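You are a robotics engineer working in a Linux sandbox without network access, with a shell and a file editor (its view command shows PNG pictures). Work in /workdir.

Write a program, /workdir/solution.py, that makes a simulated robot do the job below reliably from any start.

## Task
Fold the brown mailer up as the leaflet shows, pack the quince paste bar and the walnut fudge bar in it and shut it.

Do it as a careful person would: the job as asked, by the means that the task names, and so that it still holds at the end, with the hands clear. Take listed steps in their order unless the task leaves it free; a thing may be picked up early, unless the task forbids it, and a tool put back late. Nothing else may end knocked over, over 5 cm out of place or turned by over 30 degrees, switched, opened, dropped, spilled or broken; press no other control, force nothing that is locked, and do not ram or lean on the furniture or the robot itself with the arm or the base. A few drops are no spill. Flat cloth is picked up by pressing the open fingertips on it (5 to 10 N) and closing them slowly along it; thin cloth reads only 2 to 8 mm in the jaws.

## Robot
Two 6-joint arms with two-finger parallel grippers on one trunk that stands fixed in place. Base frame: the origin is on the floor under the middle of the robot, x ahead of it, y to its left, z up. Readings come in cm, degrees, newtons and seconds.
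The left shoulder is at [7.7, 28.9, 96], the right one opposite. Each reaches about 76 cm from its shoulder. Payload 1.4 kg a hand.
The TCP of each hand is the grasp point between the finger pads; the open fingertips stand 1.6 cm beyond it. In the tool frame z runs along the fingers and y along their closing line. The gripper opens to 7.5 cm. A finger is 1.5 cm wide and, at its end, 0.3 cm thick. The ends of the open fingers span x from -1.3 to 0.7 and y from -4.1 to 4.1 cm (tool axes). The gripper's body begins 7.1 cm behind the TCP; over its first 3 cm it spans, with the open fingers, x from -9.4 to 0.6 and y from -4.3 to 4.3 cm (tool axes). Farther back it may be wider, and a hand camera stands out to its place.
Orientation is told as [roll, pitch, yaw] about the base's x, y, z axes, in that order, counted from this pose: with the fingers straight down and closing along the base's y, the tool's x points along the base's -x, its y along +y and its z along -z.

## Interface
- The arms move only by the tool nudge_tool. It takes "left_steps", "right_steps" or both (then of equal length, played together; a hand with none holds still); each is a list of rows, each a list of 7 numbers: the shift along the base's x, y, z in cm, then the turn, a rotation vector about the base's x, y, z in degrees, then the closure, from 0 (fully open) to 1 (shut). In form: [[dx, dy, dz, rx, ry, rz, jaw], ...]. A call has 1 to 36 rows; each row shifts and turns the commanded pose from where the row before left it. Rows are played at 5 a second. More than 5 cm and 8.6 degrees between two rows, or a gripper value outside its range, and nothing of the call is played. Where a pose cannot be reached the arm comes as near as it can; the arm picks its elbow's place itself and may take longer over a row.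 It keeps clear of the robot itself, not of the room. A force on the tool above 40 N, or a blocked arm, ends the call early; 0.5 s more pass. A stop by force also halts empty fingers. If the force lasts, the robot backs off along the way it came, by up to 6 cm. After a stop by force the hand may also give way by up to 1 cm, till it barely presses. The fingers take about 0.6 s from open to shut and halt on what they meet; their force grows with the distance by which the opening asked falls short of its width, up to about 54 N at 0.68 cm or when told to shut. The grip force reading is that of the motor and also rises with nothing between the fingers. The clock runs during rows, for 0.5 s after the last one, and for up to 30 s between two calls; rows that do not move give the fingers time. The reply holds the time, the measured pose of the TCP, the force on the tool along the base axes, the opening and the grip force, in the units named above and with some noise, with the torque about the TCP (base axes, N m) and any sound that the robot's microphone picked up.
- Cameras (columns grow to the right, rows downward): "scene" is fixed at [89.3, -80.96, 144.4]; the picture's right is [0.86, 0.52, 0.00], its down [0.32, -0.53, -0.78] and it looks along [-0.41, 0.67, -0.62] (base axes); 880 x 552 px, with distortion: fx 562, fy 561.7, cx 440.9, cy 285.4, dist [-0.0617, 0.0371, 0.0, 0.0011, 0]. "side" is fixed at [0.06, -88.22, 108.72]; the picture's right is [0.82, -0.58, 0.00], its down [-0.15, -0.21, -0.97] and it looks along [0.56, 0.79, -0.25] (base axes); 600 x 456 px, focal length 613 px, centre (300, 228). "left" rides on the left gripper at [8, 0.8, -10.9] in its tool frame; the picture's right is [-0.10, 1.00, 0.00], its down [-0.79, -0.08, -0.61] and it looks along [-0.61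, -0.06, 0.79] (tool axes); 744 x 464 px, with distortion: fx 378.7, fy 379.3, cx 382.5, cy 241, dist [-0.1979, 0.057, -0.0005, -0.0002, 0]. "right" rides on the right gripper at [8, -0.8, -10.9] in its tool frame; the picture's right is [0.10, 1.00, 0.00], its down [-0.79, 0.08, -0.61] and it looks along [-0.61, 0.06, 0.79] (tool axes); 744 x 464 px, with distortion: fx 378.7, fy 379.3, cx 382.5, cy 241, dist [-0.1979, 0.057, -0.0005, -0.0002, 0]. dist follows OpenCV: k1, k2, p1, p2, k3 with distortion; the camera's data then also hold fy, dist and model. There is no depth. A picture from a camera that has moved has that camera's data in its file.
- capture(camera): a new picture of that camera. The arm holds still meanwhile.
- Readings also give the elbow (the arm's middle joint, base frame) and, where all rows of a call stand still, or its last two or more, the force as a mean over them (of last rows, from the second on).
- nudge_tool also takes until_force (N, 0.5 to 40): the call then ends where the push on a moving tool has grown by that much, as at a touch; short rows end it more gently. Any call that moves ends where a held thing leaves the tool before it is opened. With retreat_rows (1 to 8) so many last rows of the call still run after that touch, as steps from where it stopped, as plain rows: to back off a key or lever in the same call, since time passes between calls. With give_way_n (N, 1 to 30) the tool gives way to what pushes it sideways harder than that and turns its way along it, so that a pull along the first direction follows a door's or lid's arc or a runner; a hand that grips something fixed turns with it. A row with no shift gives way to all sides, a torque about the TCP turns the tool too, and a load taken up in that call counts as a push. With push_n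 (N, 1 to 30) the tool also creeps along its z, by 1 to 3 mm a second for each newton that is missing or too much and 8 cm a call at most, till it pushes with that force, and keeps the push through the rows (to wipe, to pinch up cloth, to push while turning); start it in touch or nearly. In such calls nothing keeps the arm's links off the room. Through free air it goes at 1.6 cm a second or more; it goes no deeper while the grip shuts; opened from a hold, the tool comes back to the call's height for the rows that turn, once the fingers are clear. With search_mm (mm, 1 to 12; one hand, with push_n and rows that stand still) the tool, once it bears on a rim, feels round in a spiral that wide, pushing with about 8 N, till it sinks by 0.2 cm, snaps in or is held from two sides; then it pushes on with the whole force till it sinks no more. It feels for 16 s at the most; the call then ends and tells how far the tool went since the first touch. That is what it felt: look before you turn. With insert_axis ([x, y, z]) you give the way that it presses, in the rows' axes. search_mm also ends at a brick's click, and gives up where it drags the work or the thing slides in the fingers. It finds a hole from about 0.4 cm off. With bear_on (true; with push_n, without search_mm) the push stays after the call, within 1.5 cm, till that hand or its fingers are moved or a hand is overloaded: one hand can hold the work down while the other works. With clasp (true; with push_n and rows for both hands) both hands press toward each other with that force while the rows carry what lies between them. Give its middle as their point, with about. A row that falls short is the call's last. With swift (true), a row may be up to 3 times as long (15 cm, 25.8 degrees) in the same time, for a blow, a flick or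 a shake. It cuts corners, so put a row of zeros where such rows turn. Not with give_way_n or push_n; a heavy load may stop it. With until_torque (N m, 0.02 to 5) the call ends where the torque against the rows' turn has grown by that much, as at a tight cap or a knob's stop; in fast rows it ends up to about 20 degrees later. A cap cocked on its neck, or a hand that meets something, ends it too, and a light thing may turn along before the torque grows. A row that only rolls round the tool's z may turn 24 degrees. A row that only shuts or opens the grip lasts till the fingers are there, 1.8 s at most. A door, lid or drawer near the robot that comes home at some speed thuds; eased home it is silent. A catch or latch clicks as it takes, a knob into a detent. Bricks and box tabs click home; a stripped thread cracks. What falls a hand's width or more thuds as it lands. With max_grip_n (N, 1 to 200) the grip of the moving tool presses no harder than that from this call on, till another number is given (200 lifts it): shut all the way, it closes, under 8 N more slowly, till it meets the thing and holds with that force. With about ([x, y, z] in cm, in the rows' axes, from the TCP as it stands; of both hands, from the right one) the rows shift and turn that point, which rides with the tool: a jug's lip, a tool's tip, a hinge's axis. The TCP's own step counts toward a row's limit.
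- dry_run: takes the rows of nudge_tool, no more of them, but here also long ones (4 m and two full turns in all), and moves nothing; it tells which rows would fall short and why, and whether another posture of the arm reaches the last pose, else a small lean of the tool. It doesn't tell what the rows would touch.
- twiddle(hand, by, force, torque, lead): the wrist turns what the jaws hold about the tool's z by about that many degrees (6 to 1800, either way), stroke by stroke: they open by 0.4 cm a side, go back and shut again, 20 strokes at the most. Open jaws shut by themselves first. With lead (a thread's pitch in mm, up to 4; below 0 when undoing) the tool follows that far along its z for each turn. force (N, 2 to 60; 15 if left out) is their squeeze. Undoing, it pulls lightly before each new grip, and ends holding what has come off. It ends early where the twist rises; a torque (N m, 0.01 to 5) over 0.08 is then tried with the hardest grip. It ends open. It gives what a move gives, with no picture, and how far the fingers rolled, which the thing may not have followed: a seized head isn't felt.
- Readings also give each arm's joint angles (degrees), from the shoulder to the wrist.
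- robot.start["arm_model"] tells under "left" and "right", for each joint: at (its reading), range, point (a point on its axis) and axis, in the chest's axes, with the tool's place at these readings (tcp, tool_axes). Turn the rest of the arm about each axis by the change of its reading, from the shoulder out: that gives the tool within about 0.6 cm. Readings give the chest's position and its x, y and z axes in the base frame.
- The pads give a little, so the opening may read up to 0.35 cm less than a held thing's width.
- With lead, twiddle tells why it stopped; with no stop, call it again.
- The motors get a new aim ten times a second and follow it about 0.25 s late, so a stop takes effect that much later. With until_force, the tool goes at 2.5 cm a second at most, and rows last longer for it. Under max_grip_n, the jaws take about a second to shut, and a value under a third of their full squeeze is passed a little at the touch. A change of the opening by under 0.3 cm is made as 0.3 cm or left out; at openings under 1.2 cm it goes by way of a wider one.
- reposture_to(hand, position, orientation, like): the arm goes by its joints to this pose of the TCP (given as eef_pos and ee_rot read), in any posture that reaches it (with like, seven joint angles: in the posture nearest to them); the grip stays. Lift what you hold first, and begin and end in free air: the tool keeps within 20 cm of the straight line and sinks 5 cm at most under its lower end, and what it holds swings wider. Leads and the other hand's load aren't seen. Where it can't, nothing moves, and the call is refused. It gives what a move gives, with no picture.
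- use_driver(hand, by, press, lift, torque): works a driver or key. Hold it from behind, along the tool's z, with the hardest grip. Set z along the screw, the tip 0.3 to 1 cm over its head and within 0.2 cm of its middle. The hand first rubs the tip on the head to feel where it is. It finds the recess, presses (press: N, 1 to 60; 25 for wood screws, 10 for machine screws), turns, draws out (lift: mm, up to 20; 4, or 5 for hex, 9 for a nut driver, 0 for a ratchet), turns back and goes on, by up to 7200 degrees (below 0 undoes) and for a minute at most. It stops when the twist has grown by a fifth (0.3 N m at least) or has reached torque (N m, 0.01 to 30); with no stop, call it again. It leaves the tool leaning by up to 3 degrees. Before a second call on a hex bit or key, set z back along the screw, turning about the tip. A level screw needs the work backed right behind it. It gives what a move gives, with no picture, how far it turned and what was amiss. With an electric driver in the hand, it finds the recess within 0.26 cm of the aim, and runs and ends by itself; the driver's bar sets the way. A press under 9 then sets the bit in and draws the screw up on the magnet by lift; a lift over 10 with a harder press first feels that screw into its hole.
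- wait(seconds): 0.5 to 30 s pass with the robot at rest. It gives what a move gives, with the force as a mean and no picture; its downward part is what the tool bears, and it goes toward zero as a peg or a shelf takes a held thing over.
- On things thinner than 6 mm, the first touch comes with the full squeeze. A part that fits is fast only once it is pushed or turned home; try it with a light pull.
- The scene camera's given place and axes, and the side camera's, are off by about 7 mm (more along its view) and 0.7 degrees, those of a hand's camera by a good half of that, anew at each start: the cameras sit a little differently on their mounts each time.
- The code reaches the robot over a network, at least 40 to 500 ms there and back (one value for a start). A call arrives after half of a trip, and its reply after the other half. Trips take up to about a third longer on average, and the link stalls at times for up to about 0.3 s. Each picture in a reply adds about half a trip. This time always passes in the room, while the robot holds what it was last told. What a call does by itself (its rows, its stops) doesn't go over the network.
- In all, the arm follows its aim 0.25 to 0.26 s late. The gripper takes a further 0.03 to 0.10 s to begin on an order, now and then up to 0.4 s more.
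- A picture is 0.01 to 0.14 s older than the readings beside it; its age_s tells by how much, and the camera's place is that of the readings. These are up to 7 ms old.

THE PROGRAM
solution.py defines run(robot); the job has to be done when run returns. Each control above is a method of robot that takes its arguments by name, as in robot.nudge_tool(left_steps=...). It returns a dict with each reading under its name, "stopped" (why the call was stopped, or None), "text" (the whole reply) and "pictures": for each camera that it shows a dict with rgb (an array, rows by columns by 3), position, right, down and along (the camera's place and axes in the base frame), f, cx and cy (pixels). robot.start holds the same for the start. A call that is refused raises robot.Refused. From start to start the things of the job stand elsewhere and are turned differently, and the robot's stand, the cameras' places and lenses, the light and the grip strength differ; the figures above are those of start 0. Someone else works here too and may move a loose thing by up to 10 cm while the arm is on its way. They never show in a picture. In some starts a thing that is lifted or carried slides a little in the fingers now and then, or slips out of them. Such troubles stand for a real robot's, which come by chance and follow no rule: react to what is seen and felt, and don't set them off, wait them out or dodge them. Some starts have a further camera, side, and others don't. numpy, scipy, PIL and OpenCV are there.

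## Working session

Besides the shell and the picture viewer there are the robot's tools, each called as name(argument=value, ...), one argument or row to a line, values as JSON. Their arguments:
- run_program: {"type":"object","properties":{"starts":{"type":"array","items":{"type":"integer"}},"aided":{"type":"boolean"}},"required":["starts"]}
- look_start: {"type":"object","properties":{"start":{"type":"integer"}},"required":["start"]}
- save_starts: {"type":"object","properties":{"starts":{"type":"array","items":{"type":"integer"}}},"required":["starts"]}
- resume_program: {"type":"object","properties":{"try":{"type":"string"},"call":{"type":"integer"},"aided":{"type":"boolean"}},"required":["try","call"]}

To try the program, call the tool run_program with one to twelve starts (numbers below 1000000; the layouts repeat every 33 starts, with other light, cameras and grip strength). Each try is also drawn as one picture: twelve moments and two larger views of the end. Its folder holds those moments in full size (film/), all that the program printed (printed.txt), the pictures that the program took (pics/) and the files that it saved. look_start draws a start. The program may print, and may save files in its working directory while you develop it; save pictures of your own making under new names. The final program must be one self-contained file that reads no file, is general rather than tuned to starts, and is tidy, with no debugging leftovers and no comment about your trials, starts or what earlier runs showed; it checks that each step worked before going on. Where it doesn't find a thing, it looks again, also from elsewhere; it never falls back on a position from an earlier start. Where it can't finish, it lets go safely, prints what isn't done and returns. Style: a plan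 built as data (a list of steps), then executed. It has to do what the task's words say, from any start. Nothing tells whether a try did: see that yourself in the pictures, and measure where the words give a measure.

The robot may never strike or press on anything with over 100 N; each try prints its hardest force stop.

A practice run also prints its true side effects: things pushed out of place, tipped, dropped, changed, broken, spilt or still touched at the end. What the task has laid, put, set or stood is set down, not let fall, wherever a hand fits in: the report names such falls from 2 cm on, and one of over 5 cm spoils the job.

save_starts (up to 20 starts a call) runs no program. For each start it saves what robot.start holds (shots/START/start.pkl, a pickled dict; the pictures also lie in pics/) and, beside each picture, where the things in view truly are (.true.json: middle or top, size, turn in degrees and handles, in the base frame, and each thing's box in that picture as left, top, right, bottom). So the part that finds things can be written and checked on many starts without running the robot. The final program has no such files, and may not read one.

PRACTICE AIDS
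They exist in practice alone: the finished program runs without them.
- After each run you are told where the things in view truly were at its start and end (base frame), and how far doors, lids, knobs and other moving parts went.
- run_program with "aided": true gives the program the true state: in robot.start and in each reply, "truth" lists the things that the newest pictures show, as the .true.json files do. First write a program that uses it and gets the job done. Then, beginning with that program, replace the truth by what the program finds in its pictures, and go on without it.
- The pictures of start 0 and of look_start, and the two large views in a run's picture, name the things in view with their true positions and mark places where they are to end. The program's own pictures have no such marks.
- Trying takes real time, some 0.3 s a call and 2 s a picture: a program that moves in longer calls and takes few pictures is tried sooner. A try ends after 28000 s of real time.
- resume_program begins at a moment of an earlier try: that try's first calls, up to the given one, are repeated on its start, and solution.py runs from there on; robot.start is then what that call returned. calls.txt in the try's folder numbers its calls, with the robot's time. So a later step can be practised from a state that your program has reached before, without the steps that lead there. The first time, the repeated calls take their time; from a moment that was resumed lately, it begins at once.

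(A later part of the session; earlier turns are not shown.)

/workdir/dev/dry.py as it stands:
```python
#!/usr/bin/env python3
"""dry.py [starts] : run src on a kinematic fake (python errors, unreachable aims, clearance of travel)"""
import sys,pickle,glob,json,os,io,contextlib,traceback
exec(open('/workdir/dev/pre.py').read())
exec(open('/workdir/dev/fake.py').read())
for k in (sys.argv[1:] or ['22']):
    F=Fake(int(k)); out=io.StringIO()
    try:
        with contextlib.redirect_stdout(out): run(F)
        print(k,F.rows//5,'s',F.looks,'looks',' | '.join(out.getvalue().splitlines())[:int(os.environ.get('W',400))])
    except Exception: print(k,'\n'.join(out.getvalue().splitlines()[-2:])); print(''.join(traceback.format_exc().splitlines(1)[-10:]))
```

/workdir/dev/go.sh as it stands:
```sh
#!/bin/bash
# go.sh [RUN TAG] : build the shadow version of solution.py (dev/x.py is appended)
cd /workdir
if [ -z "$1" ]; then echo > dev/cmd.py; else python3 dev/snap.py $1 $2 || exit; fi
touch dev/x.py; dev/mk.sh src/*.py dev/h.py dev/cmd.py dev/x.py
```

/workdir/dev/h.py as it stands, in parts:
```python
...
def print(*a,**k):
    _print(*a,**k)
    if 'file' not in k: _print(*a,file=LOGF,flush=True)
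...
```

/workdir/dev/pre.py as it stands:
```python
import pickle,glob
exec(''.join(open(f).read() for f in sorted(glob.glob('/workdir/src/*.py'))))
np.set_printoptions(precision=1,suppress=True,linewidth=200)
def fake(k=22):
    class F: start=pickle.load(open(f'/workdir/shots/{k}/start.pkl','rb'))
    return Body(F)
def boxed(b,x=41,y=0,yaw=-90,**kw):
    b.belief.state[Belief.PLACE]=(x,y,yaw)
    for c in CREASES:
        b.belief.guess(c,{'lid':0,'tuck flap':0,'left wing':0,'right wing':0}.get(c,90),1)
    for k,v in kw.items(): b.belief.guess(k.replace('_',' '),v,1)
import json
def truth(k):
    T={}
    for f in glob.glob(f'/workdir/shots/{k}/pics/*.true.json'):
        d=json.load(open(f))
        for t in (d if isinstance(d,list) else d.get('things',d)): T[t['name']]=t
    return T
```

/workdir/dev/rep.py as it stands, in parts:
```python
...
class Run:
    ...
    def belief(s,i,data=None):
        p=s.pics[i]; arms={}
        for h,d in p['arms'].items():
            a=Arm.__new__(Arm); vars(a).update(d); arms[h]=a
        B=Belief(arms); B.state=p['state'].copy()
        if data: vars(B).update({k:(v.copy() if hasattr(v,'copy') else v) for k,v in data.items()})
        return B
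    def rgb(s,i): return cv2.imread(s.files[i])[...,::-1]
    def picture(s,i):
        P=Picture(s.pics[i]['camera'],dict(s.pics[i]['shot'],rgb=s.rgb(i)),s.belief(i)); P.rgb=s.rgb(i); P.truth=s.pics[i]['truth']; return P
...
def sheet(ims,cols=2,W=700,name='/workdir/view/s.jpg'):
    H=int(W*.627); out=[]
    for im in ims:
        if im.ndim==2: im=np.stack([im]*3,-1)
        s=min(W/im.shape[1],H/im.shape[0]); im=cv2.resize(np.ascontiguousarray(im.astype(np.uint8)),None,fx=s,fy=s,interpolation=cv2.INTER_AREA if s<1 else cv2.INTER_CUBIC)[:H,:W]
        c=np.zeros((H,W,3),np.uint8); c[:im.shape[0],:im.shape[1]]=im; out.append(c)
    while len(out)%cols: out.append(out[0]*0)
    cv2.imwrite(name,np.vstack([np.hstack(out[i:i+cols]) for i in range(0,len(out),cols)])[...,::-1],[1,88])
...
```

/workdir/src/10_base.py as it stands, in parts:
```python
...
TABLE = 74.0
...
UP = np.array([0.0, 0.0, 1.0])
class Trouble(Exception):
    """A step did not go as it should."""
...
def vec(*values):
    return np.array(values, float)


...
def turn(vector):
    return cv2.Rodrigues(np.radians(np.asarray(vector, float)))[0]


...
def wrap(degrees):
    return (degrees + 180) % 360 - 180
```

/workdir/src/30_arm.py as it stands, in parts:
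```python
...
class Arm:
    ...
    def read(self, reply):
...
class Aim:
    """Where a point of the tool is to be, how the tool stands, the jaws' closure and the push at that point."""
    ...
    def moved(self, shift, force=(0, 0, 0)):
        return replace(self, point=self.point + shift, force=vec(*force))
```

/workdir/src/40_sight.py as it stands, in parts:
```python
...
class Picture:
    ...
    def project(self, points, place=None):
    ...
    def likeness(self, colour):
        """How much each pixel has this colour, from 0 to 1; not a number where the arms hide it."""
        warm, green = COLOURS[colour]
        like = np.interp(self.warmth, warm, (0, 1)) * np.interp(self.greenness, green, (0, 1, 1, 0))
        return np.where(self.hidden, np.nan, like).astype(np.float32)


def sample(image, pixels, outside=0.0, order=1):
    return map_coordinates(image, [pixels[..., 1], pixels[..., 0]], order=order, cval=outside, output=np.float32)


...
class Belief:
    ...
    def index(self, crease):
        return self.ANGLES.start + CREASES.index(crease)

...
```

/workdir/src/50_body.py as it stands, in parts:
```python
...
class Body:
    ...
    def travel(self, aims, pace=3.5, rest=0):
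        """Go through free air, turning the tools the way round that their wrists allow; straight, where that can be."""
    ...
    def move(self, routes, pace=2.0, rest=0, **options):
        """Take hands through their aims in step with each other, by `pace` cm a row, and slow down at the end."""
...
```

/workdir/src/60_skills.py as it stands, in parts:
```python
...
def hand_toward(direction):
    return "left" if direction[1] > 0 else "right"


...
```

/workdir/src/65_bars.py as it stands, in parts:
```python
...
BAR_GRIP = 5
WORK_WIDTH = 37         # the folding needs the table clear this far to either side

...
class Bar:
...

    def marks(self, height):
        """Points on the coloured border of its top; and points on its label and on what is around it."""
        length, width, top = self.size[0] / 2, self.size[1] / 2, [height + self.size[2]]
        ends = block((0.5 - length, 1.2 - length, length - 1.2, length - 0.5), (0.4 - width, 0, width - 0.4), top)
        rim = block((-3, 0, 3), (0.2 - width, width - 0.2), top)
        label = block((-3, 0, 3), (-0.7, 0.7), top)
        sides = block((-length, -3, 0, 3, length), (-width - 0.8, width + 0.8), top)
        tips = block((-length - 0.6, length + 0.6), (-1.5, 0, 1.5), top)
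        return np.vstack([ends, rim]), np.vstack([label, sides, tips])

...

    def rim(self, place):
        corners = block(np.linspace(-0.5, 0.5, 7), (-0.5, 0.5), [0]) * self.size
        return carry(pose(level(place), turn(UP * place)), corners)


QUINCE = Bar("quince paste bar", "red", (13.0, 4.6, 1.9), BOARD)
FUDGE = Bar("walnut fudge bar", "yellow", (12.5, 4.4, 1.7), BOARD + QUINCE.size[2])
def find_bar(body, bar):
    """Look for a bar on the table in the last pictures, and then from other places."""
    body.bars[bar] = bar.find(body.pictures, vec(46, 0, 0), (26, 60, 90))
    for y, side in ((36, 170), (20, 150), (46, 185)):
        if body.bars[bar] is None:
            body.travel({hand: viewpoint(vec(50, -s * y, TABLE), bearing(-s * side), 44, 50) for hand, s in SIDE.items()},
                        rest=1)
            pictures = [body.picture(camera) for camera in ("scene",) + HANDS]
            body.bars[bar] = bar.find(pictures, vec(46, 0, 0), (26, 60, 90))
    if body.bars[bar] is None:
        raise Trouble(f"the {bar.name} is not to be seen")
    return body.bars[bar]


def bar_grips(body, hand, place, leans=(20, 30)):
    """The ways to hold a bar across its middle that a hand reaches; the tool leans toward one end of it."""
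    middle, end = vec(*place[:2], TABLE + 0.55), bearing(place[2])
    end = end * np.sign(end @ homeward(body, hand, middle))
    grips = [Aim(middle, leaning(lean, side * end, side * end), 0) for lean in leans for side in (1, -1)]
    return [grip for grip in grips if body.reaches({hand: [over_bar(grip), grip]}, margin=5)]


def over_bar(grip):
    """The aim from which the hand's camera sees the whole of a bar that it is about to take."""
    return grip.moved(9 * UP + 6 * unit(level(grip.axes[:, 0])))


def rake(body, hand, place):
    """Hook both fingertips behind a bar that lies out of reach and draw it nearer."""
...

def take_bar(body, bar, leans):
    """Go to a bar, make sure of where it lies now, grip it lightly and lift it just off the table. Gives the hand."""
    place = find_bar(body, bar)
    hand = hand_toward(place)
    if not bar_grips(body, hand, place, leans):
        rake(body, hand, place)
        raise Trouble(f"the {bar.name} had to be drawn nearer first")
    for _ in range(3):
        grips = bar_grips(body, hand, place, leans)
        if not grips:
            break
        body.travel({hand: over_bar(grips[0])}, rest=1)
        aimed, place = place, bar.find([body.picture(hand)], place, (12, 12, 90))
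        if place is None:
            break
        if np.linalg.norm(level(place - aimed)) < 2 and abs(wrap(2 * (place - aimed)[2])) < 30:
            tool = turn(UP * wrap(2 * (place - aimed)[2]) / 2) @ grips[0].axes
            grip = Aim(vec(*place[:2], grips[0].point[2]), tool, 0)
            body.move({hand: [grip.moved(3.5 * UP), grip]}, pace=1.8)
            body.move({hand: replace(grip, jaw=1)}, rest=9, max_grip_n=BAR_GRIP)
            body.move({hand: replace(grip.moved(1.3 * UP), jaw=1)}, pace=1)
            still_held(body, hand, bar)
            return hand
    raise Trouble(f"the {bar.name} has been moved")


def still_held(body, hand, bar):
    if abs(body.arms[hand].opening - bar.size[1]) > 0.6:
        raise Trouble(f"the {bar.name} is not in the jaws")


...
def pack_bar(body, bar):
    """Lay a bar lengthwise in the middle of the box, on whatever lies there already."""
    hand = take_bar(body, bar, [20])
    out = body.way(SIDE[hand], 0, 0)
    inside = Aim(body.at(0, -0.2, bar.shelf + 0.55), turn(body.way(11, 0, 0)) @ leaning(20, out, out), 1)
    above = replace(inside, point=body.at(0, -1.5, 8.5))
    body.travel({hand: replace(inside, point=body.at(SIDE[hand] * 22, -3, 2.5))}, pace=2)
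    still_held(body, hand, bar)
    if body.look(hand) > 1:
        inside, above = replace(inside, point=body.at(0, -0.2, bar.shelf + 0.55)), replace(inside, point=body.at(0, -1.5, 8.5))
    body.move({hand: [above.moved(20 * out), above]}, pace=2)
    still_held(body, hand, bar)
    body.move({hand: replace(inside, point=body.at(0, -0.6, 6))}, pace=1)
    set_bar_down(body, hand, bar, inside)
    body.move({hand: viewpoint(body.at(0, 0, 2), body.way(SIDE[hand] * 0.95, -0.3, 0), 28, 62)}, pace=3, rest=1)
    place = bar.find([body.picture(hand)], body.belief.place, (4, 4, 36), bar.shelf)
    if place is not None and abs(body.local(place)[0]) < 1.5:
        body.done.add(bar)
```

View /workdir/view/s.jpg

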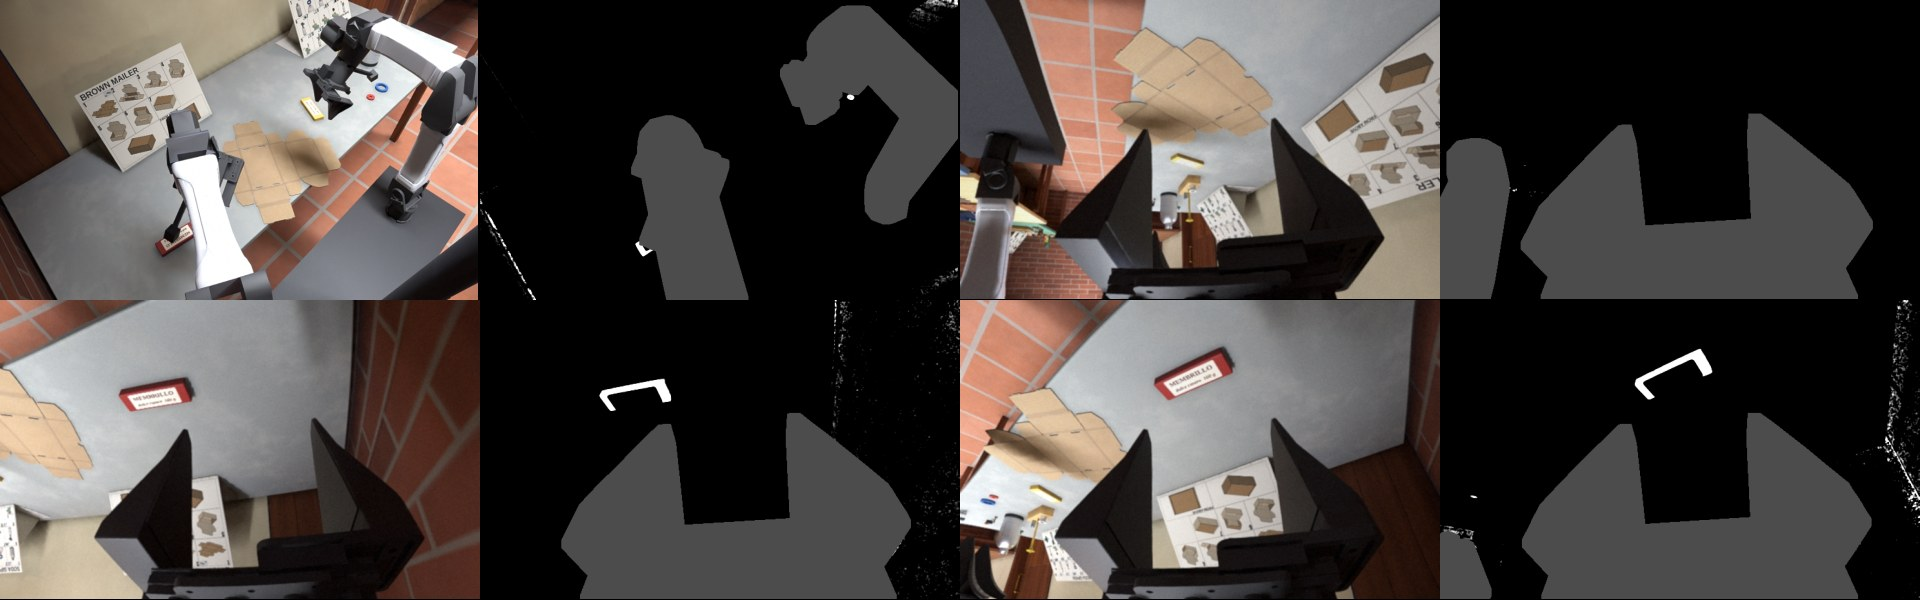

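```bash
cd /workdir; python3 - <<'EOF'
p='/workdir/src/65_bars.py'; s=open(p).read()
old=s[s.index("    def marks("):s.index("    def rim(")]
new='''    def sightings(self, picture, height):
        """The patches of its colour that have its size: for each the camera's distance, and the place (x, y, yaw)."""
        plane = TABLE_GRID + UP * (height + self.size[2] / 2)
        coloured = sample(picture.likeness(self.colour), picture.project(plane)) > 0.5
        count, patches = cv2.connectedComponents(cv2.dilate(coloured.astype(np.uint8), np.ones((13, 13), np.uint8)))
        for patch in range(1, count):
            points = plane[coloured & (patches == patch)]
            middle, sides, yaw = cv2.minAreaRect(points[:, :2].astype(np.float32))
            yaw += 90 * (sides[1] > sides[0])
            sight = turn(-UP * yaw) @ (picture.place[:3, 3] - (*middle, points[0, 2]))
            expected = self.size[:2] + self.size[2] * abs(sight[:2] / sight[2])
            if (abs(np.sort(sides)[::-1] - expected) < (1.8, 1.2)).all() and len(points) > 350:
                yield np.linalg.norm(sight), vec(*middle, yaw)

    def find(self, pictures, height=0.0):
        """Its place as the nearest camera shows it, or None."""
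        found = [sighting for picture in pictures for sighting in self.sightings(picture, height)]
        return min(found, key=lambda sighting: sighting[0])[1] if found else None

'''
s=s.replace(old,new).replace("WORK_WIDTH = 37 ","TABLE_GRID = np.moveaxis(np.mgrid[18:76:0.2, -66:60:0.2, TABLE:TABLE + 1][..., 0], 0, -1)\nWORK_WIDTH = 37 ")
s=s.replace("bar.find(body.pictures, vec(46, 0, 0), (26, 60, 90))","bar.find(body.pictures)").replace("bar.find(pictures, vec(46, 0, 0), (26, 60, 90))","bar.find(pictures)")
s=s.replace("bar.find([body.picture(hand)], body.belief.place, (4, 4, 36), bar.shelf)","bar.find([body.picture(hand)], bar.shelf)")
old=s[s.index("def take_bar("):s.index("def still_held(")]
new='''def apart(first, second):
    """How far two places of a bar are from each other, its turn included."""
    return np.linalg.norm([*(first - second)[:2], wrap(2 * (first - second)[2]) / 20])


def take_bar(body, bar, leans):
    """Go to a bar, looking twice more on the way, grip it lightly and lift it just off the table. Gives the hand."""
    place = find_bar(body, bar)
    hand = hand_toward(place)
    if not bar_grips(body, hand, place, leans):
        rake(body, hand, place)
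        raise Trouble(f"the {bar.name} had to be drawn nearer first")
    for _ in range(4):
        grips = bar_grips(body, hand, place, leans)
        if not grips:
            break
        body.travel({hand: over_bar(grips[0])}, rest=1)
        aimed, place = place, bar.find([body.picture(hand)])
        if place is None:
            break
        if apart(place, aimed) < 2.5:
            tool = turn(UP * wrap(2 * (place - aimed)[2]) / 2) @ grips[0].axes
            grip = Aim(vec(*place[:2], grips[0].point[2]), tool, 0)
            body.move({hand: grip.moved(3.5 * UP)}, rest=1)
            last = bar.find([body.picture(hand)])
            if last is not None and apart(last, place) < 1.2:
                body.move({hand: grip}, pace=1.2)
                body.move({hand: replace(grip, jaw=1)}, rest=9, max_grip_n=BAR_GRIP)
                body.move({hand: replace(grip.moved(1.6 * UP), jaw=1)}, pace=1)
                still_held(body, hand, bar)
                return hand
    raise Trouble(f"the {bar.name} has been moved")


'''
s=s.replace(old,new); open(p,'w').write(s)
p='/workdir/src/40_sight.py'; s=open(p).read()
s=s.replace('''        return np.where(self.hidden, np.nan, like)''','''        like *= self.smooth.max(2) > DARKEST[colour]
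        return np.where(self.hidden, np.nan, like)''') if 0 else s
open(p,'w').write(s)
EOF
cat > dev/t_bar.py <<'EOF'
import sys
exec(open('/workdir/dev/rep.py').read())
for name in sys.argv[1:]:
    R=Run(name); o={}
    for i in range(len(R.pics)):
        if int(R.pics[i]['tag'].split('.')[0]) not in (0,1,2,12,13) or i>45 and name=='57_8': continue
        P=R.picture(i)
        for bar in (QUINCE,FUDGE):
            t=P.truth.get(bar.name)
            if not t: continue
            tp=np.r_[t['centre'][:2],t['yaw']]; px=P.project(bar.rim(tp)+(0,0,75)); vis=(sample(P.hidden,px,1)==0).all()
            S=list(bar.sightings(P,0))
            if S or vis: o.setdefault(bar.name[:6],[]).append('%d%s:'%(i,P.camera[0])+(','.join('%.0f/%.1f'%(d,apart(p,tp)) for d,p in S) or 'MISS%.0f'%np.linalg.norm(P.place[:3,3]-t['centre'])))
    for k,v in o.items(): print(name,k,*v)
EOF
time python3 dev/t_bar.py 57_8 57_0 57_13 57_22
```

```text
57_8 quince 1l:44/1.8 2r:68/3.0 3l:30/1.0 6r:49/1.2 7l:21/0.5 10r:MISS55 12r:MISS51 15r:MISS72 16s:102/0.4 17l:47/1.0 18r:72/1.5 20l:42/0.7 21r:65/0.7 22s:102/0.4 23l:47/1.0 24r:72/1.6 26l:43/0.7 27r:65/0.6 30r:MISS72 31s:102/0.4 32l:47/1.0 33r:72/1.5 34s:102/0.4 35l:47/0.9 36r:72/1.5 38l:42/0.7 39r:65/0.7 42r:MISS72 43s:102/0.4 44l:47/1.0 45r:71/1.6
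57_8 walnut 1l:MISS101 13s:137/0.3 14l:MISS89 16s:137/0.3 18r:49/0.2 20l:MISS101 22s:137/0.3 24r:49/0.2 26l:MISS101 29l:MISS89 31s:137/0.3 33r:49/0.2 34s:137/0.3 36r:49/0.2 41l:MISS89 43s:137/0.4 45r:49/0.1
57_0 quince 0s:140/2.0 2r:84/5.9 3l:34/0.5 6r:57/1.5 7l:28/4.1 10r:64/1.0 12r:MISS60 13s:140/0.7 15r:77/1.1 16l:25/1.4 17s:139/0.8 20l:25/1.5 21s:149/0.8 24s:149/0.8 25l:39/1.3 27s:149/0.8 28l:39/1.3 31s:149/0.8
57_0 walnut 0s:82/0.9 1l:MISS96 8r:47/3.1 13s:82/0.9 14l:MISS92 17s:82/1.0 18l:MISS93 21s:82/1.0 22l:MISS92 24s:82/1.0 26r:51/1.8 27s:82/0.9 29r:51/1.8 30r:25/2.1 31s:93/0.9
57_13 quince 0s:96/0.8 2r:71/3.5 3l:32/0.5 6r:53/0.8 7l:25/0.6 10r:57/2.9 12r:MISS56 13s:97/0.3 15r:75/0.5 16l:25/1.0 17s:98/0.5 19r:MISS93 21s:98/0.5
57_13 walnut 0s:MISS117 4r:38/0.5 11l:MISS67 13s:117/0.5 14l:76/0.2 17s:117/0.5 18l:76/0.3 20r:25/0.3 21s:116/0.4 22l:MISS76
57_22 quince 0s:134/0.9 2r:64/1.2 3l:28/1.0 6r:49/0.4 13s:134/0.4 16l:24/0.5 17s:151/0.6 20s:151/0.7 21l:38/0.6 23s:151/0.7
57_22 walnut 0s:81/0.6 11l:MISS73 13s:81/0.1 14l:MISS81 17s:81/0.1 18l:MISS81 20s:81/0.1 22r:40/0.6 23s:81/0.1 24l:MISS81
real	0m8.108s
user	0m7.670s
sys	0m0.655s
```

```bash
cd /workdir; python3 - <<'EOF'
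exec(open('/workdir/dev/rep.py').read())
ims=[]
for name,i,bar in (('57_0',16,QUINCE),('57_0',30,FUDGE),('57_0',7,QUINCE),('57_13',16,QUINCE),('57_13',20,FUDGE),('57_22',16,QUINCE)):
    R=Run(name); P=R.picture(i); t=P.truth[bar.name]; tp=np.r_[t['centre'][:2],t['yaw']]
    p=bar.find([P]); print(name,i,p-tp)
    im=P.rgb.copy(); im[P.likeness(bar.colour)>.5]=(0,255,255)
    for q in P.project(bar.rim(p)+(0,0,74+bar.size[2])): cv2.circle(im,tuple(q.astype(int)),2,(0,0,255),-1)
    ims.append(im)
sheet(ims,3,600)
EOF
```

```text
57_0 16 [  1.4   0.2 180.5]
57_0 30 [  2.   -0.8 180.6]
57_0 7 [ 2.7 -2.  23.7]
57_13 16 [0.6 0.8 0.9]
57_13 20 [  0.3   0.1 180.5]
57_22 16 [ -0.2   0.4 180.4]
```

View /workdir/view/s.jpg

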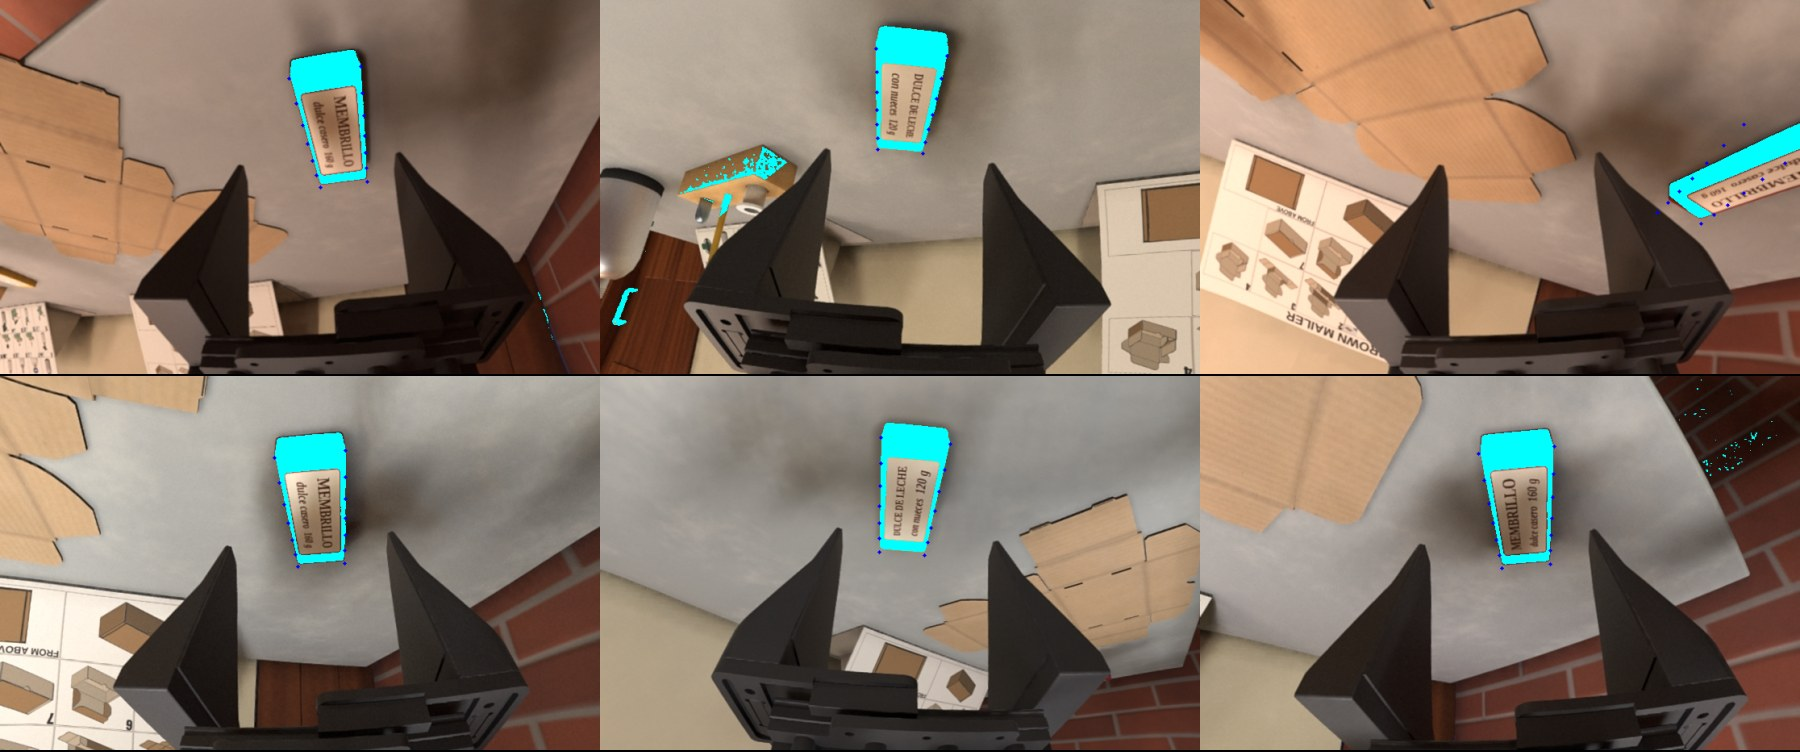

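```bash
cd /workdir; python3 - <<'EOF'
p='/workdir/src/65_bars.py'; s=open(p).read()
s=s.replace("(height + self.size[2] / 2)","(height + 0.62 * self.size[2])")
s=s.replace('''                yield np.linalg.norm(sight), vec(*middle, yaw)
''','''                place = vec(*middle, yaw)
                cut = sample(picture.hidden, picture.project(self.rim(place) + points[0] * UP), 1).any()
                yield np.linalg.norm(sight) + 100 * cut, place
''').replace('''for each the camera's distance, and the place (x, y, yaw)."""''','''for each how poor the view is, and the place (x, y, yaw)."""''').replace("Its place as the nearest camera shows it, or None.","Its place as the best view shows it, or None.")
open(p,'w').write(s)
EOF
W=150 python3 dev/dry.py 22 0 8 13 10 21; python3 dev/clr.py 22 0 8 13 10 21 28 5; ALL=1 LIM=0.5 python3 dev/clr.py 8 13 25 28 12 26 16| grep "lay the" | grep -E "hand|robot"; dev/go.sh
```

```text
22 586 s 100 looks The mailer is folded, packed and shut.
0 584 s 100 looks The mailer is folded, packed and shut.
8 586 s 100 looks The mailer is folded, packed and shut.
13 611 s 108 looks The mailer is folded, packed and shut.
10 619 s 105 looks clear the walnut fudge bar out of the way: the walnut fudge bar had to be drawn nearer first | The mailer is folded, packed and shut.
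21 585 s 100 looks The mailer is folded, packed and shut.
clear the quince paste bar out of the way clear_bar 1452 l table 1.4 start 28 row 8/9
pack the quince paste bar stand_back 820 l tuck flap 1.0 start 8 row 0/10
pack the walnut fudge bar stand_back 820 r tuck flap 1.0 start 0 row 0/10
clear the walnut fudge bar out of the way take_bar 1395 r robot 1.3 start 28 row 16/18
clear the walnut fudge bar out of the way clear_bar 1452 r table 1.4 start 28 row 12/13
```

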